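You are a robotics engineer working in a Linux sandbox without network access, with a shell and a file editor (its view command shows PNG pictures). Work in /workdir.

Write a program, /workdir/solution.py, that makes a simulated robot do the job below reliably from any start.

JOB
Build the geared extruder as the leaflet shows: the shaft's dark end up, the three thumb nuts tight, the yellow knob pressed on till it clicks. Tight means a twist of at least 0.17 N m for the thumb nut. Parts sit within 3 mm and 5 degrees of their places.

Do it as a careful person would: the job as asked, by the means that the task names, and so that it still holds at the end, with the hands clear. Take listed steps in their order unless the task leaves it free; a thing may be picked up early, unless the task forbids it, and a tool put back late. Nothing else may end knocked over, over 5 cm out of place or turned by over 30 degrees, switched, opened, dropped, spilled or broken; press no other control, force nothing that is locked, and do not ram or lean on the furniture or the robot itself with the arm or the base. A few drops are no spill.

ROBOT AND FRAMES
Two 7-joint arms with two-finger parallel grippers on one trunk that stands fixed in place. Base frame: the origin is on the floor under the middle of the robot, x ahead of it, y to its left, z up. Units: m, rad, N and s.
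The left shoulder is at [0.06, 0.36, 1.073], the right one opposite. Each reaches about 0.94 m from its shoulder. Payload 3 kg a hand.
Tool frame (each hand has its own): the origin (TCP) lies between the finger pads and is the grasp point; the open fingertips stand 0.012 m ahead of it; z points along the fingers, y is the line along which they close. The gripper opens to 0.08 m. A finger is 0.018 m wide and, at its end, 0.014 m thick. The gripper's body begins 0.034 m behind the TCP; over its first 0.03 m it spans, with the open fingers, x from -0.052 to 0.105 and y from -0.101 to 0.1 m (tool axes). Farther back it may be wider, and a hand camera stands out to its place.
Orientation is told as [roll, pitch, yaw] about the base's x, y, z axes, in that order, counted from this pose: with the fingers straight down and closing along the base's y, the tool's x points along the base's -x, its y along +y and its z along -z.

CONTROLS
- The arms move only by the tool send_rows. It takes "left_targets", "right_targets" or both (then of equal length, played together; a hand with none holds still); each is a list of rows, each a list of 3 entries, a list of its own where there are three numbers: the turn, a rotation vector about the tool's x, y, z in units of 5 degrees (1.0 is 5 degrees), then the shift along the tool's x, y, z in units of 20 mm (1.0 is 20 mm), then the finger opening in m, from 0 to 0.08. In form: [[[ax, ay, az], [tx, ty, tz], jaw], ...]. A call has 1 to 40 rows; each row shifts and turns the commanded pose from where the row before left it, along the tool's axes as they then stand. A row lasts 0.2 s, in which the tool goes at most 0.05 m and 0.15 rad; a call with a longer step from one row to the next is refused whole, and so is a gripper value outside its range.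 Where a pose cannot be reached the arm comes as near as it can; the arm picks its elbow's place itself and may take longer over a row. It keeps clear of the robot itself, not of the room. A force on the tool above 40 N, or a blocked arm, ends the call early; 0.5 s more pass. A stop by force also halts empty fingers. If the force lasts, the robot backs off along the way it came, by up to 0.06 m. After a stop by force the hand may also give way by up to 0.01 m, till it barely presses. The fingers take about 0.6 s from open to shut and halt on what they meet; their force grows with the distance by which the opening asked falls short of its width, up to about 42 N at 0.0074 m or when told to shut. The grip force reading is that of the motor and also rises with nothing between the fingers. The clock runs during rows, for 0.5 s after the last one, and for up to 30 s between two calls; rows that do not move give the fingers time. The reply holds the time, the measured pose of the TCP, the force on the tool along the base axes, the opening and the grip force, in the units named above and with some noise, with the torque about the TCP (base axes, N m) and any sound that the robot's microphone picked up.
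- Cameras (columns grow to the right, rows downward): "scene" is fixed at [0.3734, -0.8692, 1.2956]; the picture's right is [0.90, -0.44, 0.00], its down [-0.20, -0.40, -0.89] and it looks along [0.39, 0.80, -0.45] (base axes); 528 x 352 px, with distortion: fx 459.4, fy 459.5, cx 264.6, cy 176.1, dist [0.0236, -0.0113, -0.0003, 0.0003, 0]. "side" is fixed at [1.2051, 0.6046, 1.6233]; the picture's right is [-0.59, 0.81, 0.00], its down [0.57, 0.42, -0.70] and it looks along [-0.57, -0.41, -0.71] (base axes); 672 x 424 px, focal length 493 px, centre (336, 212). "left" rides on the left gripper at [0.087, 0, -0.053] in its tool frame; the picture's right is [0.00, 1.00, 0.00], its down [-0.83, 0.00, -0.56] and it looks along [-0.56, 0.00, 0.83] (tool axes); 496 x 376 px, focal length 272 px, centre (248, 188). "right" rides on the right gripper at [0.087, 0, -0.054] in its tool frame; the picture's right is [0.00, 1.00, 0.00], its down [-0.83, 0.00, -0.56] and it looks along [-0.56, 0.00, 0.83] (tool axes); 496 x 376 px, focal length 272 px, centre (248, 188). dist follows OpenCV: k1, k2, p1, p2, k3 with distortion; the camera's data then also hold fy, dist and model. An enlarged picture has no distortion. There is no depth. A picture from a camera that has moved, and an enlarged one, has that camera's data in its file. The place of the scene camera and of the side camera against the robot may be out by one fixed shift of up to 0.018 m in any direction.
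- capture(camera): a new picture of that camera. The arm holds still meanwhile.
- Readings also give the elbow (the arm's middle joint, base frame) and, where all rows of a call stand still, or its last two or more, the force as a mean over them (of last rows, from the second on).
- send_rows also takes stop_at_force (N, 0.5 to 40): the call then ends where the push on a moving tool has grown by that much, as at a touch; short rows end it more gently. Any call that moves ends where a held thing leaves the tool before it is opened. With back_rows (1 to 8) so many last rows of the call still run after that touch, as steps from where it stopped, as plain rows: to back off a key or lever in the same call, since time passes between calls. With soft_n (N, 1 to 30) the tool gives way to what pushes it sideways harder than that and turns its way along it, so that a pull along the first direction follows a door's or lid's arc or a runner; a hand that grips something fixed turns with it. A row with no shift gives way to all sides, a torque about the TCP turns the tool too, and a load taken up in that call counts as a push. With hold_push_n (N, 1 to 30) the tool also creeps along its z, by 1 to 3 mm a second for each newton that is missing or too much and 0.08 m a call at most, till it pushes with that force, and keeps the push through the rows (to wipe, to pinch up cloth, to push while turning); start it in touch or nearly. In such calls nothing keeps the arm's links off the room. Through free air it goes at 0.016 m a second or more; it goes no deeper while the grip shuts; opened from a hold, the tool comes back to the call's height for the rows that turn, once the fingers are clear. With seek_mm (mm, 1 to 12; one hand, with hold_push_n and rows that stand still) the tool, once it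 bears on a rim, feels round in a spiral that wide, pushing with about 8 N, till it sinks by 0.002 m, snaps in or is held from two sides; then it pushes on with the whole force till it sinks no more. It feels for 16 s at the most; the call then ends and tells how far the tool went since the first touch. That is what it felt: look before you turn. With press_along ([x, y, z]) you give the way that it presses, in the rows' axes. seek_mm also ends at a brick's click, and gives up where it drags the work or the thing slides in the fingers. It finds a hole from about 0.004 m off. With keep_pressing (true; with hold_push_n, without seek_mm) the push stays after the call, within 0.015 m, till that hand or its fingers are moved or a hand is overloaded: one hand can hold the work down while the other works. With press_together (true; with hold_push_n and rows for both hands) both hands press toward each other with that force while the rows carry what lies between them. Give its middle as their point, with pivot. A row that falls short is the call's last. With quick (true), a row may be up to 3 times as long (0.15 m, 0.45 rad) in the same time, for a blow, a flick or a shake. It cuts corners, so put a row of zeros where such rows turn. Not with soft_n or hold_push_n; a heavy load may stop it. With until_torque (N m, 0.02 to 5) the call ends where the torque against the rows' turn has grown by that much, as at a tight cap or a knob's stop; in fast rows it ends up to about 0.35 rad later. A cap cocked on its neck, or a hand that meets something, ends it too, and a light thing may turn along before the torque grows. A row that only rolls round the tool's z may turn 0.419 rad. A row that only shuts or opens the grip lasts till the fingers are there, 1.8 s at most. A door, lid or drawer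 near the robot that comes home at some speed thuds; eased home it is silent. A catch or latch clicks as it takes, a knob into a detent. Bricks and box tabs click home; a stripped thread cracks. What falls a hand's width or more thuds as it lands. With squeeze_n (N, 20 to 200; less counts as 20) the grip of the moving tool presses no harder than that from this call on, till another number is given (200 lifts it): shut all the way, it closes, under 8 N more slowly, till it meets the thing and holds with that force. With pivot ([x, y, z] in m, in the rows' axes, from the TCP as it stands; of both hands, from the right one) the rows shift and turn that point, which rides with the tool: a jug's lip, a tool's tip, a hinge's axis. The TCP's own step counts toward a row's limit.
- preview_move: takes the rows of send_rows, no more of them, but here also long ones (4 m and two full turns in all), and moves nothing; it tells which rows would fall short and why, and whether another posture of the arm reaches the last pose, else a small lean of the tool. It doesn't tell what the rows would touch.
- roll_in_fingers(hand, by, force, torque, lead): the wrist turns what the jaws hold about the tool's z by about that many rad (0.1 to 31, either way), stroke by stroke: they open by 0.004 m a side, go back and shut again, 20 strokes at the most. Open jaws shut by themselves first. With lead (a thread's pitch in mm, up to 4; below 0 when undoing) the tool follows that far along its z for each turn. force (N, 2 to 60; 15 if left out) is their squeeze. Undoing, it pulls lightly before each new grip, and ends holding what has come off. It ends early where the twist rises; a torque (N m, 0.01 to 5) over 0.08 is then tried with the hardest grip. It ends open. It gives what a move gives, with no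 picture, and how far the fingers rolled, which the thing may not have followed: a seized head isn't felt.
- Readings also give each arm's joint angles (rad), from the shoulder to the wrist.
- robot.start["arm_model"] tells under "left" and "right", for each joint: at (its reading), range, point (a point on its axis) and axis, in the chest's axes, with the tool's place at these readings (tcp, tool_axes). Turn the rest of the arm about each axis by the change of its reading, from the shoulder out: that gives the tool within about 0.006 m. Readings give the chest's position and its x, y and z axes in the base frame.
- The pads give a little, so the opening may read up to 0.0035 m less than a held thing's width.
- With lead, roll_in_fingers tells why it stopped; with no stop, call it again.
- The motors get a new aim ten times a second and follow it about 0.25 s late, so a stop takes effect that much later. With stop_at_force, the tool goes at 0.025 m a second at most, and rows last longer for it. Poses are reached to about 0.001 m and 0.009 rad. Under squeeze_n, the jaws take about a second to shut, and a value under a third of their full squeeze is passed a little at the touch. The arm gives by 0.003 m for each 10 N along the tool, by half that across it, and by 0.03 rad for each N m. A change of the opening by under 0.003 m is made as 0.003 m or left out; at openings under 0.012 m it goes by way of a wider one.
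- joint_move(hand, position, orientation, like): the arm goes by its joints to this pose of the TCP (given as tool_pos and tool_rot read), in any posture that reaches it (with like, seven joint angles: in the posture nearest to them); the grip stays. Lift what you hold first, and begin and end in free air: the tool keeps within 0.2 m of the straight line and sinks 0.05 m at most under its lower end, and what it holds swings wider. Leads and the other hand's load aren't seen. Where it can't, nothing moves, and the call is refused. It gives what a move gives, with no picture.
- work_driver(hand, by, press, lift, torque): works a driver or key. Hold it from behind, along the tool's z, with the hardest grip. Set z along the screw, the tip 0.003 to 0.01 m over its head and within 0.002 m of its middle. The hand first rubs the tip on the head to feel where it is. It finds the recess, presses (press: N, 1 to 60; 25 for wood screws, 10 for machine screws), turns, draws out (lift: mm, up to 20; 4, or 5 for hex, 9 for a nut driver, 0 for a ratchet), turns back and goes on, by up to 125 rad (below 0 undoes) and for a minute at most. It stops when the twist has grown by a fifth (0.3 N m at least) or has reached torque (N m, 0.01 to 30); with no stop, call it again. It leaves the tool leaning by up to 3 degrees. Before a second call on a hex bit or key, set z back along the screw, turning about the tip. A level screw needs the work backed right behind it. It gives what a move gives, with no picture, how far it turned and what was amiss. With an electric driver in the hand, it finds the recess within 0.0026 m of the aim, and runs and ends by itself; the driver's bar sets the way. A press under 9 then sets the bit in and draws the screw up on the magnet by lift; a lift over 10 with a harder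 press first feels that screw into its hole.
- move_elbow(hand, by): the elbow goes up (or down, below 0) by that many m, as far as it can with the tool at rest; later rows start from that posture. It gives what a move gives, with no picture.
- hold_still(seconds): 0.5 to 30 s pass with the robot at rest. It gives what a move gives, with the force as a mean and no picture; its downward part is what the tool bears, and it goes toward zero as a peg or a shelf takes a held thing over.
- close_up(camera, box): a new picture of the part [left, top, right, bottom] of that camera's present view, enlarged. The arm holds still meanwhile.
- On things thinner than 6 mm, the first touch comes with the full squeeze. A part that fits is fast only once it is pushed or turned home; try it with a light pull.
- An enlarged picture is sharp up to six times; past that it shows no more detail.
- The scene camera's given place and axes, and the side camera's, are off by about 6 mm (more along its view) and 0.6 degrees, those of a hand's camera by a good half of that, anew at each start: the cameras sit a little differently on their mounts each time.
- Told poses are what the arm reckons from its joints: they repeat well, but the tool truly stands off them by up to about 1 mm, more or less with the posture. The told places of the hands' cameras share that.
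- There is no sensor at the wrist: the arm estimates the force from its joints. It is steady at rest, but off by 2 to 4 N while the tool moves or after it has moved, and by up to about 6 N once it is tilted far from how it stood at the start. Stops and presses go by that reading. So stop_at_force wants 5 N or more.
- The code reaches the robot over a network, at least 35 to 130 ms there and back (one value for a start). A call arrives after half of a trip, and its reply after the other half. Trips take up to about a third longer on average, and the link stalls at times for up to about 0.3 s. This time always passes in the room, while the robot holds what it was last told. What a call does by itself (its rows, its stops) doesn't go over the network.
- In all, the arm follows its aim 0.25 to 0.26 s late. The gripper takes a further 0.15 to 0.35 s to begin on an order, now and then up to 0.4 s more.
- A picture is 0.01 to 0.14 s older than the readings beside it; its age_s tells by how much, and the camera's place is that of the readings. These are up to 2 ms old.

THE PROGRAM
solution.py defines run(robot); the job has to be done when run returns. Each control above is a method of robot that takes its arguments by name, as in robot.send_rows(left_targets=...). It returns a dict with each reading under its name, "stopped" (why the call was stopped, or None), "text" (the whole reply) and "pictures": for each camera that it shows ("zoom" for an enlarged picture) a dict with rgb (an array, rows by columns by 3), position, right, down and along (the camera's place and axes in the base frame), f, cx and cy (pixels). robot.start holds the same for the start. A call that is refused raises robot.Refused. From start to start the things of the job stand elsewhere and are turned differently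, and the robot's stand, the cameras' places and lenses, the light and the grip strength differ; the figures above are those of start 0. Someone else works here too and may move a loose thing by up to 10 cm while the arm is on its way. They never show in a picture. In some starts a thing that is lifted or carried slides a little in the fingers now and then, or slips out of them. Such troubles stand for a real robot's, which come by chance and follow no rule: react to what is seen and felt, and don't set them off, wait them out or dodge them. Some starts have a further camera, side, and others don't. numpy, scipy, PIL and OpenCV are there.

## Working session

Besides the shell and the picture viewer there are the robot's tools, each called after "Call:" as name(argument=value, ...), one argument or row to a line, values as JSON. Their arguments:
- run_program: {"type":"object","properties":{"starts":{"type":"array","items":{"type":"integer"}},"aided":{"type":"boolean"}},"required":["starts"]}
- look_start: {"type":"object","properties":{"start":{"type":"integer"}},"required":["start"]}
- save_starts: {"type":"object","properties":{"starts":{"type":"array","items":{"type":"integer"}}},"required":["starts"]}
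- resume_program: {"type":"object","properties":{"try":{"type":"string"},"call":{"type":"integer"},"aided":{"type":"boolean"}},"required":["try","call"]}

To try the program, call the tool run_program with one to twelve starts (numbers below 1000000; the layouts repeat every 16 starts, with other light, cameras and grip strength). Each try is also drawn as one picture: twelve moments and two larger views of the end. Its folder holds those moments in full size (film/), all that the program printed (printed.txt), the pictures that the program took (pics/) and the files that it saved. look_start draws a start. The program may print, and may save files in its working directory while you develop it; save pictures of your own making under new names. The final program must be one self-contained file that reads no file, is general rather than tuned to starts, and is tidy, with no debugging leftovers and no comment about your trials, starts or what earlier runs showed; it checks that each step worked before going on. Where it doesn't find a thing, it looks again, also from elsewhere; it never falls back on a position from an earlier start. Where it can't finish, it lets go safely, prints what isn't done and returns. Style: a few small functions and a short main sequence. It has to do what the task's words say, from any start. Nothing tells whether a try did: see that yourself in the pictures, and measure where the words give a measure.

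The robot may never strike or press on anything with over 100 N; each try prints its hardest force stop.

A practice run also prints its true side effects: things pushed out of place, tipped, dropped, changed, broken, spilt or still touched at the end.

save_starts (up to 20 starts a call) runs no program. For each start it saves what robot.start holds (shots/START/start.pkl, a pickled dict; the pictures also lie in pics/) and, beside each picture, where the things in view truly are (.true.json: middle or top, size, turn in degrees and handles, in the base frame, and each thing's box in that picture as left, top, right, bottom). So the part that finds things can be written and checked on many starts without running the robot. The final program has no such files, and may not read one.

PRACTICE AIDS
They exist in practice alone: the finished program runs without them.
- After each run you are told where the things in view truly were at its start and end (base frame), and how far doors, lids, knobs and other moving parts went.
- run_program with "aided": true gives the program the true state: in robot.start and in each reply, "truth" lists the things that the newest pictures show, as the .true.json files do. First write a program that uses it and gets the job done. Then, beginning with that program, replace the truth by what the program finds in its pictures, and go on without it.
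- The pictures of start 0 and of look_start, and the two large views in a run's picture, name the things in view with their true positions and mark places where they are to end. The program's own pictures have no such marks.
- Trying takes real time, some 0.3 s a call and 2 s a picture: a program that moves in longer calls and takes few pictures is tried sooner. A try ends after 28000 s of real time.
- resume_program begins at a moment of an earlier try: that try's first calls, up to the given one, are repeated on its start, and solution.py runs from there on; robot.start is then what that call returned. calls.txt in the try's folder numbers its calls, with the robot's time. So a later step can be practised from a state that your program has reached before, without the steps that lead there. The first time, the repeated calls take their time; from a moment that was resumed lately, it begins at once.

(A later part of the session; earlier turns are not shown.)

```bash
cd /workdir/dev; wc -l *.py; cat geo.py arm.py
```

```text
   155 arm.py
   157 bench.py
    44 campaign1.py
    35 campaign2.py
   132 dbg.py
   270 geo.py
    86 kit.py
    66 lib.py
    23 m_base.py
    35 m_fing.py
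    32 m_he.py
    50 m_parts.py
    25 meas.py
    12 ortho.py
   110 plan.py
   173 sight.py
    12 t_dbg.py
    13 t_edge.py
    11 t_ex.py
    26 t_hand.py
    25 t_insp.py
    25 t_loc.py
     9 t_log.py
    10 t_one.py
    36 t_plan.py
    26 t_pose.py
    18 t_scan.py
    22 t_sep.py
    16 t_spots.py
    17 t_surv.py
    11 t_table.py
    30 t_tune.py
    15 t_why.py
    14 truthy.py
   505 work.py
  2246 total
from collections import namedtuple
from functools import cache
from itertools import chain, product

import cv2
import numpy as np
from numpy.linalg import inv, norm
from scipy.spatial.transform import Rotation

MM = 1e-3
X, Y, Z = np.eye(3)


def unit(v):
    return v / (norm(v, axis=-1, keepdims=True) + 1e-12)


def pose(at=(0, 0, 0), turn=(0, 0, 0)):
    T = np.eye(4)
    turn = np.asarray(turn, float)
    T[:3, :3] = turn if turn.ndim == 2 else Rotation.from_rotvec(turn).as_matrix()
    T[:3, 3] = at
    return T


def apply(T, points):
    return points @ T[:3, :3].T + T[:3, 3]


def turn_of(T):
    return Rotation.from_matrix(T[:3, :3]).as_rotvec()


def nudged(T, step):
    return pose(T[:3, 3] + step[:3], Rotation.from_rotvec(step[3:]).as_matrix() @ T[:3, :3])


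def gap_between(A, B):
    return np.r_[B[:3, 3] - A[:3, 3], turn_of(B @ inv(A))]


def ring(n=32, radii=(1,), phases=None):
    phases = np.arange(len(radii)) / len(radii) if phases is None else np.array(phases)
    a = 2 * np.pi * (np.arange(n)[:, None] + phases).ravel() / n
    return np.tile(radii, n)[:, None] * np.c_[np.cos(a), np.sin(a)]


def hull(*discs):
    points = np.vstack([ring(24) * r + (x, y) for x, y, r in discs]).astype(np.float32)
    return cv2.convexHull(points)[:, 0].astype(float)


FACETS = np.vstack([np.c_[ring(24), np.zeros(24)], Z, -Z])


def lathe(profile, outline=ring(), at=(0, 0, 0), turn=(0, 0, 0), solid=True):
    T = pose(np.array(at) * MM, turn)
    local = np.array([np.c_[outline * r, np.full(len(outline), z)] for r, z in profile]) * MM
    V = apply(T, local)
    W = np.roll(V, -1, 1)
    N = unit(np.cross(W[:-1] - V[1:], W[1:] - V[:-1]))
    edges = np.vstack([np.concatenate(e, -1).reshape(-1, 12) for e in (
        (V[1:-1], W[1:-1], N[:-1], N[1:]), (V[:-1], V[1:], np.roll(N, 1, 1), N))])
    normals = FACETS @ T[:3, :3].T
    planes = np.c_[normals, -(V.reshape(-1, 3) @ normals.T).max(0)]
    return edges[np.sum(edges[:, 6:9] * edges[:, 9:], 1) < 0.9999], planes if solid else None


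def tube(r, z0, z1, bore=0, edge=0, lead=0, **place):
    mouth = [(0, z0)] if not bore else [(bore, (z0 + z1) / 2), (bore, z0 + lead), (bore + lead, z0)]
    half = mouth + [(r - edge, z0), (r, z0 + edge)]
    return lathe(list(dict.fromkeys(half + [(a, z0 + z1 - z) for a, z in half[::-1]][:-1])) + [(half[0][0], z0 + z1 - half[0][1])], **place)


def slab(outline, z0, z1, **place):
    middle = outline.mean(0)
    at = np.array(place.pop("at", (0, 0, 0))) + pose(turn=place.get("turn", (0, 0, 0)))[:3, :2] @ middle
    return lathe([(0, z0), (1, z0), (1, z1), (0, z1)], outline - middle, at, **place)


def box(x0, x1, y0, y1, z0, z1, **place):
    return slab(np.array([(x0, y0), (x1, y0), (x1, y1), (x0, y1)], float), z0, z1, **place)


def mark(r, z, side=1, **place):
    return lathe([(r + .01, z), (r, z), (r, z - .01 * side)][::side], solid=False, **place)


def depth_in(planes, points):
    return -(planes[..., :3] @ points.T + planes[..., 3:]).max(1)


def cloud_of(pieces, pitch=5 * MM):
    points = []
    for edges, planes in pieces:
        if planes is not None:
            low, high = edges[:, :3].min(0), edges[:, :3].max(0)
            count = int(norm(edges[:, 3:6] - edges[:, :3], axis=1).max() / (pitch / 3)) + 2
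            top = np.mgrid[low[0]:high[0]:pitch, low[1]:high[1]:pitch, high[2] - 1e-5:high[2]:1].reshape(3, -1).T
            points += [np.linspace(edges[:, :3], edges[:, 3:6], count).reshape(-1, 3), top[depth_in(planes[None], top)[0] > 0]]
    points = np.vstack(points)
    points = points[np.argsort(-points[:, 2] - norm(points[:, :2], axis=1) / 2)]
    return points[np.unique(np.floor(points / (pitch / 2)), axis=0, return_index=True)[1]]


def shape_of(*pieces, spacing=1.0):
    rows = []
    for edges, own in pieces:
        a, b = edges[:, :3], edges[:, 3:6]
        length = norm(b - a, axis=1)
        count = np.ceil(length / (spacing * MM)).astype(int)
        k = np.repeat(np.arange(len(a)), count)
        share = (np.arange(len(k)) - (np.cumsum(count) - count)[k] + .5) / count[k]
        p, n1, n2 = a[k] + (b - a)[k] * share[:, None], edges[k, 6:9], edges[k, 9:]
        keep = np.ones(len(k), bool)
        others = np.array([q for _, q in pieces if q is not None and q is not own])
        if own is not None and len(others):
            u, v, w = ((depth_in(others, p + .2 * MM * unit(d)) > 0).any(0) for d in (n1 - n2, n2 - n1, n1 + n2))
            keep = np.where(np.sum(n1 * n2, 1) > .8, ~w, (w == (u | v)) & ~(u & v))
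        rows.append(np.c_[p, unit(b - a)[k], n1, n2, length[k] / count[k] / MM][keep])
    return Shape(np.vstack(rows), np.array([p for _, p in pieces if p is not None]))


def joined(members):
    rows = [np.c_[apply(T, s.points), s.tangents @ T[:3, :3].T, s.n1 @ T[:3, :3].T, s.n2 @ T[:3, :3].T, s.weights] for s, T in members]
    return Shape(np.vstack(rows), np.vstack([s.planes @ inv(T) for s, T in members]))


class Shape:
    def __init__(self, rows, planes):
        self.planes = planes
        self.points, self.tangents, self.n1, self.n2 = np.split(rows[:, :12], 4, 1)
        self.weights = rows[:, 12]
        self.sharp = np.sum(self.n1 * self.n2, 1) < .8
        self.middle = (self.points.min(0) + self.points.max(0)) / 2
        self.radius = norm(self.points - self.middle, axis=1).max()

    def hides(self, points, eye, grow):
        start = (self.planes[..., :3] @ points.T + self.planes[..., 3:] - grow).astype(np.float32)
        end = (self.planes[..., :3] @ eye + self.planes[..., 3] - grow).astype(np.float32)[..., None]
        t = start / (start - end + 1e-12)
        enter = np.where(start > 0, np.where(end > 0, 2, t), 0).max(1)
        leave = np.where(end > 0, t, 1).min(1)
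        return (enter < leave).any(0)

    def seen_from(self, eye):
        ray = eye - self.points
        f1, f2 = np.sum(ray * self.n1, 1) > 0, np.sum(ray * self.n2, 1) > 0
        k = np.flatnonzero((f1 != f2) | (self.sharp & f1))
        return k[~self.hides(self.points[k], eye, -.9 * MM)]


def distinct(pixels):
    pixels = np.rint(pixels).astype(np.int32)
    _, first, back = np.unique(pixels @ (1, 2 ** 20), return_index=True, return_inverse=True)
    return pixels[first], back


class View:
    def __init__(self, picture, T):
        self.rgb, self.T, self.f = picture["rgb"], T, picture["f"]
        self.centre = np.array([picture["cx"], picture["cy"]]) - .5
        self.log = cv2.GaussianBlur(np.log(self.rgb.astype(np.float32) + 20), (0, 0), .8)
        self.blockers, self.grains = [], {}

    def project(self, points):
        q = apply(inv(self.T), points)
        return self.centre + self.f * q[..., :2] / np.maximum(q[..., 2:], MM)

    def holds(self, uv, margin=3):
        return np.all((uv >= margin) & (uv < np.array(self.rgb.shape[1::-1]) - 1 - margin), -1)

    def outline(self, shape, T, others=()):
        eye = self.T[:3, 3]
        k = shape.seen_from(apply(inv(T), eye))
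        k = k[self.holds(self.project(apply(T, shape.points[k])))]
        for other, S in [*(b for b in self.blockers if b[0] is not shape), *others]:
            k = k[~other.hides(apply(inv(S) @ T, shape.points[k]), apply(inv(S), eye), .4 * MM)]
        points = apply(T, shape.points[k])
        uv = self.project(points)
        along = self.project(points + MM * shape.tangents[k] @ T[:3, :3].T) - uv
        return k, uv, unit(along), shape.weights[k] * norm(along, axis=1) * norm(points - eye, axis=1) / (self.f * MM)

    def colours(self, shape, T):
        eye, middle = self.T[:3, 3], apply(T, shape.middle)
        behind = middle + shape.radius * (unit(middle - eye) + grid((1, 1, 0), .08) @ self.T[:3, :3].T)
        uv = self.project(behind)
        u, v = np.rint(uv[shape.hides(apply(inv(T), behind), apply(inv(T), eye), -.7 * MM) & self.holds(uv)]).astype(int).T
        return self.log[v, u]

    def grain(self, shrink):
        if shrink not in self.grains:
            small = cv2.blur(self.log, (shrink | 1, shrink | 1))[::shrink, ::shrink]
            small = cv2.GaussianBlur(small, (0, 0), .7)
            slope = (cv2.Sobel(small, -1, 1, 0) + 1j * cv2.Sobel(small, -1, 0, 1)) / 8
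            self.grains[shrink] = np.pad((slope ** 2).sum(2) / ((abs(slope) ** 2).sum(2) + .04 ** 2), 1).astype(np.complex64)
        return self.grains[shrink]

    def match(self, shape, T, shifts, blur, others=()):
        _, uv, along, weight = self.outline(shape, T, others)
        middle = apply(T, shape.middle)
        shrink = max(1, round(blur * self.f / norm(middle - self.T[:3, 3])))
        grain = self.grain(shrink)
        cells, cell = distinct(uv / shrink)
        moves, move = distinct((self.project(middle + shifts) - self.project(middle)) / shrink)
        template = np.zeros(len(cells), np.complex64)
        np.add.at(template, cell, weight * (along @ (1, -1j)) ** 2)
        column, row = ((moves[:, k, None] + cells[:, k] + 1).clip(0, grain.shape[1 - k] - 1) for k in range(2))
        return -(grain.take(row * grain.shape[1] + column) @ template).real[move], weight.sum()

    def edges_across(self, uv, along, reach):
        across = np.c_[-along[:, 1], along[:, 0]]
        s = np.arange(-reach - 4, reach + 5)
        line = uv[:, None] + s[:, None] * across[:, None]
        grids = [(line + t * along[:, None]).astype(np.float32) for t in (-2, 0, 2)]
        strip = sum(cv2.remap(self.log, g, None, cv2.INTER_LINEAR, borderMode=cv2.BORDER_REPLICATE) for g in grids) / 3
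        g = norm(strip[:, 2:] - strip[:, :-2], axis=2)
        left, mid, right = g[:, 2:-4], g[:, 3:-3], g[:, 4:-2]
        peak = (mid > left) & (mid >= right)
        offset = s[4:-4] + np.where(peak, .5 * (right - left) / (2 * mid - left - right + 1e-9), 0)
        height = mid - np.minimum(g[:, :-6], g[:, 6:])
        return across, offset, peak * height ** 2 / (height ** 2 + .055 ** 2) * (height > .025)


def normal_terms(view, shape, T, blur, others=()):
    k, uv, along, weight = view.outline(shape, T, others)
    if len(k) < 5:
        return np.zeros((0, 7)), np.zeros(0), np.zeros(0), 0, 0
    points = apply(T, shape.points[k])
    q = apply(inv(view.T), points)
    scale = view.f / q[:, 2]
    sigma = max(1., blur * np.median(scale))
    across, offset, strength = view.edges_across(uv, along, int(2.5 * sigma + 1))
    share = strength * np.exp(-.5 * (offset / sigma) ** 2)
    mass = share.sum(1)
    miss = (share * offset).sum(1) / (mass + 1e-9) / scale
    normal = np.c_[across, -np.sum(across * q[:, :2], 1) / q[:, 2]] @ view.T[:3, :3].T
    swelling = np.sum(normal * (points - apply(T, shape.middle)), 1) / shape.radius
    J = np.c_[normal, np.cross(points - T[:3, 3], normal), swelling]
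    w = weight * mass / (mass + .3) / (sigma / scale + .3 * MM) ** 2
    facing = weight * (across @ ring(12)[:6].T).T ** 4
    weakest = np.min(facing @ share.max(1) / (facing.sum(1) + 1e-9))
    return J, miss, w, weakest * weight.sum(), weight.sum()


def fit(views, shape, T, spread, blurs, others=(), anchor=None):
    prior = T if anchor is None else pose(anchor, T[:3, :3])
    for blur in blurs:
        gap = np.r_[gap_between(T, prior), 0]
        A = np.diag(np.maximum(np.r_[np.repeat(spread, 6 // len(spread)), .15 * MM], abs(gap) / 2) ** -2.)
        b, found, total = A @ gap, 0, 0
        for view in views:
            J, miss, w, hit, length = normal_terms(view, shape, T, blur * MM, others)
            A, b = A + J.T @ (J * w[:, None]), b + J.T @ (w * miss)
            found, total = found + hit, total + length
        T = nudged(T, np.linalg.solve(A, b)[:6])
    return T, found / (total + 1e-9)


def grid(reach, step):
    axes = [np.arange(-int(r / step), int(r / step) + 1) * step for r in reach]
    return np.stack(np.meshgrid(*axes), -1).reshape(-1, 3)


def ranked(views, shape, guesses, reach, blur, others=()):
    shifts, found = grid(reach, blur), []
    for T in guesses:
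        hits, length = map(sum, zip(*(view.match(shape, T, shifts, blur, others) for view in views)))
        found.append((hits.max() / np.sqrt(length + 10), pose(shifts[hits.argmax()]) @ T))
    return sorted(found, key=lambda item: -item[0])
from geo import *
from dbg import note  #D

UPPER_ARM, FOREARM, FOREARM_BEND, WRIST_OFFSET, WRIST_HEIGHT = .3266, .3928, .2116, .088, .207
FINGERS_DOWN = np.diag([-1., 1., -1., 1.])
FINGERTIP = 12.4 * MM
STILL = [[0, 0, 0], [0, 0, 0]]
FINGER = [(9, 14.2, -6.5, 12.4), (9.5, 17.5, -12, -6.5), (10, 21.5, -18, -12), (11, 27, -34, -18)]
BODY = [(-17.5, 17.5, -102, 102, -55, -33.8), (-30, 30, -102, 102, -110, -55), (-52, -28, -18, 18, -85, -44.5),
        (0, 70, -17, 17, -110, -60), (70, 112, -22, 22, -90, -50), (-55, 55, -55, 55, -260, -105)]


def dot(a, b):
    return np.sum(a * b, -1, keepdims=True)


def camera_pose(picture):
    axes = np.c_[picture["right"], picture["down"], picture["along"]]
    return pose(picture["position"], Rotation.from_matrix(axes).as_matrix())


def hand_boxes(jaw):
    w = jaw / 2 / MM
    finger = [(-x, x, w, w + y, z0, z1) for x, y, z0, z1 in FINGER]
    return np.array(finger + BODY).reshape(-1, 3, 2) * MM


def hand_corners(jaw):
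    corners = np.array([c for spans in hand_boxes(jaw) for c in product(*spans)])
    return np.vstack([corners, corners * (1, -1, 1)])


def hand_clearance(tools, jaw, points, enough=.01):
    lowest = (tools[:, 2, :3] @ hand_corners(jaw).T + tools[:, 2, 3:]).min()
    points = points[points[:, 2] > lowest - enough].astype(np.float32)
    back = inv(tools).astype(np.float32)
    x, y, z = (back[:, k, :3] @ points.T + back[:, k, 3:] for k in range(3))
    y, gap = abs(y), np.full(len(tools), enough)
    for (x0, x1), (y0, y1), (z0, z1) in hand_boxes(jaw).tolist():
        outside = np.maximum(np.maximum(abs(x - (x0 + x1) / 2) - (x1 - x0) / 2, abs(y - (y0 + y1) / 2) - (y1 - y0) / 2),
                             abs(z - (z0 + z1) / 2) - (z1 - z0) / 2)
        gap = np.minimum(gap, outside.min(1, initial=enough))
    return gap


class Arm:
    def __init__(self, robot, name):
        self.robot, self.name, self.reading = robot, name, robot.start
        self.side = 1 if name == "left" else -1
        self.shoulder = np.add(robot.start["chest position"], robot.start["arm_model"][name]["point"][0])
        self.jaw = float(min(.08, self.width))
        self.lens = robot.start["pictures"][name]
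        self.mount = inv(self.tool) @ camera_pose(self.lens)
        self.trim, self.aim, self.clicks = np.eye(4), self.tool, 0

    @property
    def tool(self):
        turn = Rotation.from_euler("xyz", self.reading[self.name + "_tool_rot"]).as_matrix()
        return pose(self.reading[self.name + "_tool_pos"], turn) @ FINGERS_DOWN

    @property
    def width(self):
        return self.reading[self.name + "_width"]

    def call(self, control, **args):
        reply = getattr(self.robot, control)(**args)
        if self.name + "_tool_pos" in reply:
            self.reading = reply
        self.clicks += any("heard" in line and ("snap" in line or "click" in line) for line in reply["text"].splitlines())
        return reply

    def wrist(self, at, axis):
        centre = at - WRIST_HEIGHT * axis
        forearm = centre - self.shoulder
        for _ in range(4):
            back = unit(dot(forearm, axis) * axis - forearm)
            span = centre + WRIST_OFFSET * back - self.shoulder
            d = norm(span, axis=-1, keepdims=True)
            dip = np.arccos(np.clip((d * d + FOREARM ** 2 - UPPER_ARM ** 2) / (2 * d * FOREARM), -1, 1)) + FOREARM_BEND
            forearm = np.cos(dip) * span / d + np.sin(dip) * unit(dot(span / d, Z) * span / d - Z)
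        return back, d[..., 0], np.arctan2(-dot(forearm, back), dot(forearm, axis))[..., 0]

    def posture(self, T):
        back, stretch, bend = self.wrist(T[..., :3, 3], T[..., :3, 2])
        spin = self.side * np.arctan2(dot(back, T[..., :3, 1]), dot(back, T[..., :3, 0]))[..., 0]
        return stretch, bend, (spin + 3.93) % (2 * np.pi) - 3.93

    def strain(self, T):
        stretch, bend, spin = self.posture(T)
        over = np.array([(stretch - .68) / .034, (.55 - bend) / .27, (abs(spin + .785) - 2.1) / .4]).clip(0)
        return np.where(over.max(0) < 1, (over ** 2).sum(0), np.inf)

    def posed(self, at, axis, spin):
        axis = unit(axis)
        back = self.wrist(np.asarray(at, float), axis)[0]
        return pose(at, np.c_[back, np.cross(axis, back), axis]) @ pose(turn=-self.side * spin * Z)

    def path(self, A, B, step):
        spins = self.posture(np.array([A, B]))[2]
        gap = gap_between(A, B)
        count = max(norm(gap[:3]) / step, np.hypot(spins[1] - spins[0], norm(B[:3, 2] - A[:3, 2])) / min(.4, 5 * step))
        shares = np.linspace(0, 1, int(count) + 2)[1:]
        if norm(gap[3:]) < .5:
            return [nudged(A, s * gap) for s in shares]
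        return [self.posed(A[:3, 3] + s * (B - A)[:3, 3], A[:3, 2] + s * (B - A)[:3, 2], spins[0] + s * (spins[1] - spins[0])) for s in shares]

    def rows(self, poses, stretch=1):
        rows = []
        for T in poses:
            step = gap_between(self.aim, T)
            count = int(max(norm(step[:3]) / .048, norm(step[3:]) / .145) / stretch) + 1
            for _ in range(count):
                shift, turn = step.reshape(2, 3) @ self.aim[:3, :3] / count
                rows.append([(turn / np.radians(5)).tolist(), (shift / .02).tolist(), self.jaw])
                self.aim = nudged(self.aim, step / count)
        return rows

    def send(self, rows, steer=True, **options):
        for k in range(0, len(rows), 40):
            stopped = self.call("send_rows", **{self.name + "_targets": rows[k:k + 40]}, **options)["stopped"]
            if stopped:
                break
        error = gap_between(self.aim, self.tool)
        astray = "hold_push_n" in options or norm(error[:3]) > .002 or norm(error[3:]) > .02
        self.aim = nudged(self.aim, error * (1 if stopped or astray and steer else .4 * steer * any(row[:2] != STILL for row in rows)))
        return stopped

    def move(self, *goals, step=.04, **options):
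        ends = [self.aim, *goals]
        return self.send(self.rows([T for A, B in zip(ends, goals) for T in self.path(A, B, step)]), **options)

    def press(self, force, poses=None):
        down = (-self.aim[2, :3]).tolist()
        return self.send(self.rows(poses or [self.aim] * 3), hold_push_n=force, press_along=down)

    def shove(self, force, free=0):
        inward = .15 * unit((self.shoulder - self.aim[:3, 3]) * (1, 1, 0))
        poses = [pose(inward * max(0, d - free) - d * Z) @ self.aim for d in np.arange(2 * MM, free + .03, 2 * MM)]
        return self.send(self.rows(poses), stop_at_force=force)

    def wait(self, rows=2, **options):
        return self.send([STILL + [self.jaw]] * rows, **options)

    def grip(self, jaw, **options):
        self.jaw = float(np.clip(jaw, 0, .08))
        return self.wait(1, **options)

    def picture(self, points):
        height, width = self.lens["rgb"].shape[:2]
        size = np.array([width, height])
        uv = View(self.lens, self.tool @ self.mount @ self.trim).project(points)
        half = size / 2 * np.clip((np.ptp(uv, axis=0) / size).max(), 1 / 6, 1)
        middle = np.clip((uv.min(0) + uv.max(0)) / 2, half, size - half)
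        box = [int(round(v)) for v in (*(middle - half), *(middle + half))]
        return self.call("close_up", camera=self.name, box=box)["pictures"]["zoom"]
```

```bash
cd /workdir/dev; cat kit.py plan.py
```

```text
from geo import *

POSTS = [(24, 28), (24, -28), (-62, 0)]
POST_TOP, SHAFT_TOP, BOARD_TOP, TABLE_TOP = 52.7, 56, -49, -58
Grip = namedtuple("Grip", "x y bottom top width heading")


def rotations(count):
    return np.array([pose(turn=2 * np.pi * k / count * Z) for k in range(count)])


class Kind:
    def __init__(self, name, tint, *pieces, grips=(), count=1, spins=48, reversible=False, mirrors=False):
        self.name, self.tint, self.count = name, np.array(tint), count
        self.tint_spread = (.24 if mirrors else .13, .13 + .15 * tint[1], .4)
        self.shape, self.grips = shape_of(*pieces), [Grip(*grip) for grip in grips]
        self.spins, self.reversible = rotations(spins), reversible
        self.phases = rotations(4 * spins)[:4 if 1 < spins < 48 else 1]
        self.height = self.shape.points[:, 2].max()
        self.cloud = cloud_of(pieces)
        if len(self.phases) > 1:
            rim = pieces[0][0][:, :3] / MM
            pieces = tube(norm(rim[:, :2], axis=1).mean(), rim[:, 2].min(), rim[:, 2].max()), *pieces[1:]
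        self.rough = shape_of(*pieces, spacing=2)
        leans = np.radians(range(0, 91 if reversible else 181 if spins > 1 else 360, 15))
        self.attitudes = np.vstack([rotations(max(1, round(24 * np.sin(a))) if spins > 1 else 24) @ self.resting(pose(turn=a * Y)) for a in leans])
        foot = norm(self.shape.points[self.shape.points[:, 2] < .3 * MM, :2], axis=1).max() if spins > 1 else 0
        self.tipping = np.arctan(foot / (.6 * self.height))

    def resting(self, T):
        return pose(-np.r_[apply(T, self.shape.middle)[:2], apply(T, self.shape.points)[:, 2].min()]) @ T

    def likeness(self, colours):
        tint = colours @ np.array([[1, 0, 0], [-1, 1, 1], [0, -1, 0]], np.float32)
        return np.exp(-.5 * np.sum(((tint - self.tint) / self.tint_spread) ** 2, -1))


def lobed(n, r, depth):
    return ring(n, r - depth * np.sin(np.pi * np.arange(0, 48, n) / 48) ** 2)


def toothed(n, tip, root):
    return ring(n, (root, tip, tip, root), (-.32, -.1, .1, .32))


def stud(r, z0, z1, edge, at):
    return lathe([(0, z0), (r, z0), (r, z1 - edge), (r - edge, z1), (0, z1)], ring(16), at=(*at, 0))


def cover_arm(x, y):
    return slab(hull((3, 0, 9), (np.hypot(x, y), 0, 9)), 0, 9, turn=np.arctan2(y, x) * Z), mark(3.3, 9, at=(x, y, 0))


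def idler_end(side):
    outlet = dict(at=(-16, 0, 22.6), turn=-side * np.pi / 2 * X)
    return (tube(6.95, 0, 36.6, 3.3, lead=.8, at=(0, 28 * side, 0)), box(-20.9, -3, 28 * side - 4.9, 28 * side + 4.9, 17, 27.6),
            slab(ring(6, phases=[.5]) * 4.2, 32.9, 37.1, **outlet), tube(2.75, 37.1, 39.9, **outlet))


BASE = Kind("base", (-.62, 0, 4.9), slab(hull(*[(x, y, 10) for x, y in POSTS], (-57, 22, 0), (-57, -22, 0)), -9, 0), mark(11.2, 0),
            *[stud(2.8, 0, POST_TOP, 1, at) for at in POSTS], tube(5.1, 0, 1, at=(-35, 0, 0)), stud(2.5, 1, 21, .8, (-35, 0)), spins=1)
BEARING = Kind("bearing", (.35, .11, 4.5), tube(11, 0, 7, 4.15, .25, .6), mark(5.8, 7), mark(9.3, 7), mark(5.8, 0, -1), mark(9.3, 0, -1),
               grips=[(0, 0, 0, 7, 22, 0)], count=3, reversible=True)
SHAFT = Kind("shaft", (.03, .14, 4.2), tube(3.9, 0, 62, edge=.9), mark(3.92, 54), grips=[(0, 0, 30, 62, 7.8, 0)], mirrors=True)
GEAR = Kind("large gear", (.58, .56, 4.6), slab(toothed(35, 27.4, 24.5), 0, 8.2), tube(9.8, 8.2, 16, 4.1, lead=.8),
            grips=[(0, 0, 8.2, 16, 19.6, 0), (0, 0, 0, 8.2, 54.6, 0)], spins=35)
PINION = Kind("pinion", (.19, .88, 4.6), slab(toothed(11, 9.7, 6.9), 0, 8.2), tube(7, 8.2, 18, 2.7, lead=.7), grips=[(0, 0, 8.2, 18, 14, a) for a in (0, 11, 22)], spins=11)
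ROLLER = Kind("brass roller", (.24, .7, 4.4), tube(7, 0, 11, 4.15, lead=.9), grips=[(0, 0, 0, 11, 14, 0)], reversible=True)
SLEEVE = Kind("nylon sleeve", (.08, .12, 4.8), tube(7, 0, 8, 4.1, lead=.9), grips=[(0, 0, 0, 8, 14, 0)], reversible=True)
SPACER = Kind("long spacer", (.05, .13, 4.6), tube(7, 0, 36.6, 3.3, lead=.8), grips=[(0, 0, 0, 36.6, 14, 0)], reversible=True, mirrors=True)
IDLER = Kind("idler bridge", (.55, .5, 4.55), box(-6.9, 6, -23, 23, 12, 16.6), tube(6, 16.6, 18.4, at=(-4.3, 0, 0)), stud(3.9, 18.4, 27.9, 1, (-4.3, 0)),
             *idler_end(1), *idler_end(-1), spins=1,
             grips=[(0, 0, 0, 36.6, 69.9, a) for a in (0, 180)] + [(0, y, 0, 36.6, 13.9, a) for y in (28, -28) for a in range(0, 360, 30)])
COVER = Kind("cover", (-.62, 0, 4.95), tube(17, 0, 9), mark(11.2, 9), *[piece for at in POSTS for piece in cover_arm(*at)], spins=1,
             grips=[(*unit(np.array(at)) * 31, 0, 9, 18, np.degrees(np.arctan2(at[1], at[0])) + a) for at in POSTS for a in (0, 180)])
NUT = Kind("thumb nut", (.05, .08, 3.95), slab(lobed(12, 12, 1), 4.9, 13.9), tube(6.9, 0, 4.9), mark(4.6, 13.9), grips=[(0, 0, 4.9, 13.9, 23.4, 15)], count=3, spins=12)
KNOB = Kind("knob", (.18, .92, 4.95), slab(lobed(8, 13.55, 1.95), 8, 17), tube(8, 0, 8), grips=[(0, 0, 8, 17, 25.2, 22.5)], spins=8)
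KINDS = [COVER, GEAR, IDLER, KNOB, BEARING, NUT, PINION, ROLLER, SLEEVE, SHAFT, SPACER]

HOLDERS = [(-140, -50, 7, 6), (-200, -50, 7, 6), (-260, -50, 7, 6), (-320, -50, 10, 16), (-310, 60, 6, 6), (-310, 5, 6, 6), (-225, 25, 12, 6),
           (-145, 15, 6, 6), (110, 18, 3, 8), (110, -38, 3, 8), (175, -50, 3, 8)]
BOARD = box(-362, 338, -106, 124, TABLE_TOP, BOARD_TOP)
JIG = [BOARD, box(-57, -13, -22, 22, BOARD_TOP, -9), box(171, 180, 26, 54, BOARD_TOP, BOARD_TOP + 10), box(243, 253, 5, 75, BOARD_TOP, BOARD_TOP + 10),
       *[tube(r, BOARD_TOP, BOARD_TOP + h, at=(x, y, 0)) for x, y, r, h in HOLDERS],
       *[tube(3, BOARD_TOP, BOARD_TOP + 12, at=(x, y, 0)) for x, y, _, _ in HOLDERS], *[tube(6, BOARD_TOP, -9, at=(*at, 0)) for at in POSTS[:2]]]
JIG_CLOUD, FIXTURES = cloud_of(JIG), [shape_of(piece, spacing=50) for piece in JIG[1:]]
from arm import *
from kit import *

GAP, LEAFLET = 1.8 * MM, .16
PITCHES = np.radians([0, 180] + [sign * a for a in (4, 8, 12, 16, 22, 29, 36, 44, 52, *range(62, 175, 11)) for sign in (1, -1)])
DEPTHS = (1.5, 2.7, 3.4, 4.2, 5.3, 7, 8.3, 9.5, 11, 13, 15, 18, 25)
FLIP = pose(turn=np.pi * X)
Grasp = namedtuple("Grasp", "cost tool width")
Plan = namedtuple("Plan", "cost arm grasp start goal")


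def raised(T, height):
    return pose(height * Z) @ T


def turned(T, angle, about):
    return pose(about, angle * Z) @ pose(-about) @ T


def tilt_of(T):
    return np.arccos(np.clip(T[..., 2, 2], -1, 1))


def crowding(gap, least=.7 * MM):
    return np.where(gap > least, (2 * MM / np.maximum(gap, .5 * MM)) ** 2, np.inf)


def grip_top(grip):
    return pose(np.array([grip.x, grip.y, grip.top]) * MM, np.radians(grip.heading) * Z)


@cache
def grasps_of(kind, grip, pitch):
    top, lean = grip_top(grip), pose(turn=pitch * Y) @ FINGERS_DOWN @ pose(-FINGERTIP * Z)
    shifts = product(np.arange(-7.5, 8, 2.5), [0], 9 * abs(np.sin(pitch)) - np.array(DEPTHS))
    tools = top @ np.array([pose(np.array(shift) * MM) for shift in shifts]) @ lean
    line = apply(top, -np.arange(.125, grip.top - grip.bottom, .25)[:, None] * Z * MM)
    found = []
    for tool, gap in zip(tools, hand_clearance(tools, grip.width * MM + 2 * GAP, kind.cloud)):
        across, _, along = apply(inv(tool), line).T / MM
        held = (abs(across) < 8.5) & (along > -5) & (along < 12.4)
        if held.sum() >= 11 and along[held].min() < 10:
            cover = (18 / held.sum()) ** 2 + (2 / (12.4 - along[held].min())) ** 2 + (across[held].mean() / 7) ** 2
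            lever = norm(apply(inv(tool), kind.shape.middle)[:2]) / .02
            found.append(Grasp(float(cover + crowding(gap) / 2 + lever), tool, grip.width * MM))
    return sorted(found, key=lambda grasp: grasp.cost)


def alike(kind, T):
    poses = T @ kind.spins
    return np.vstack([poses, poses @ pose(kind.height * Z) @ FLIP]) if kind.reversible else poses


class Room:
    def __init__(self, board, things, near):
        points = np.vstack([apply(board, JIG_CLOUD), *[apply(t.T, t.kind.cloud) for t in things]])
        distance = norm(points[:, :2] - near[:2], axis=1)
        self.board, self.points = board, points[(distance < .06) | (distance < .2) & (np.arange(len(points)) % 3 == 0)]

    def clearance(self, tools, jaw, enough=.008):
        local = inv(self.board) @ tools
        x, y, z = (local[:, :3, :3] @ hand_corners(jaw).T + local[:, :3, 3:]).transpose(1, 0, 2)
        height = z - TABLE_TOP * MM
        leaflet = np.where(height < .32, LEAFLET + .4 * height - y, 1)
        return np.minimum(hand_clearance(tools, jaw, self.points, enough), np.min([height, leaflet, .65 - abs(x)], (0, 2)))

    def cheapest(self, tools, jaw, costs, limit, least=.7 * MM):
        order = np.argsort(costs)
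        best, choice = limit, None
        for k in np.array_split(order, len(order) // 12 + 1):
            k = k[costs[k] < best]
            total = costs[k] + crowding(self.clearance(tools[k], jaw), least) if len(k) else []
            for j in np.argsort(total):
                way_out = np.array([raised(tools[k[j]], h) for h in (.005, .012, .025, .04, .06)])
                if total[j] < best and self.clearance(way_out, jaw).min() > least:
                    best, choice = total[j], k[j]
        return best, choice


def effort(arm, tools, lean=.6, twist=0):
    costs = ((np.pi - tilt_of(tools)) / lean) ** 2 + (tools[:, 2, 1] / .15) ** 2
    fair = (tools[:, 2, 2] < -.45) & (abs(tools[:, 2, 1]) < .45)
    if fair.any():
        twisted = tools[fair]
        twisted[:, :3, :3] = pose(turn=twist * Z)[:3, :3] @ twisted[:, :3, :3]
        costs[fair] += arm.strain(np.array([tools[fair], raised(tools[fair], .06), twisted])).max(0)
    return np.where(fair, costs, np.inf)


def best_plan(arms, kind, starts, here, goals, goal_costs, there, twist=0, limit=40):
    def efforts(arm, tool):
        return effort(arm, starts @ tool, .75), goal_costs + effort(arm, goals @ tool, .55, twist)

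    ways = []
    for grip, pitch, arm in product(kind.grips, PITCHES, arms):
        picks, places = efforts(arm, grip_top(grip) @ pose(turn=pitch * Y) @ FINGERS_DOWN @ pose(-.01 * Z))
        ways.append((picks.min() + places.min(), arm, grip, pitch))
    best = Plan(limit, None, None, None, None)
    for least, arm, grip, pitch in sorted(ways, key=lambda way: way[0]):
        for grasp in grasps_of(kind, grip, pitch) if least < best.cost else ():
            jaw, spare = grasp.width + 2 * GAP, best.cost - grasp.cost
            if least >= spare:
                break
            picks, places = efforts(arm, grasp.tool)
            pick_cost, start = here.cheapest(starts @ grasp.tool, jaw, picks, spare - places.min())
            if start is not None:
                place_cost, goal = there.cheapest(goals @ grasp.tool, jaw, places, spare - pick_cost)
                if goal is not None:
                    best = Plan(grasp.cost + pick_cost + place_cost, arm, grasp, starts[start], goals[goal])
    return best if best.arm else None
```

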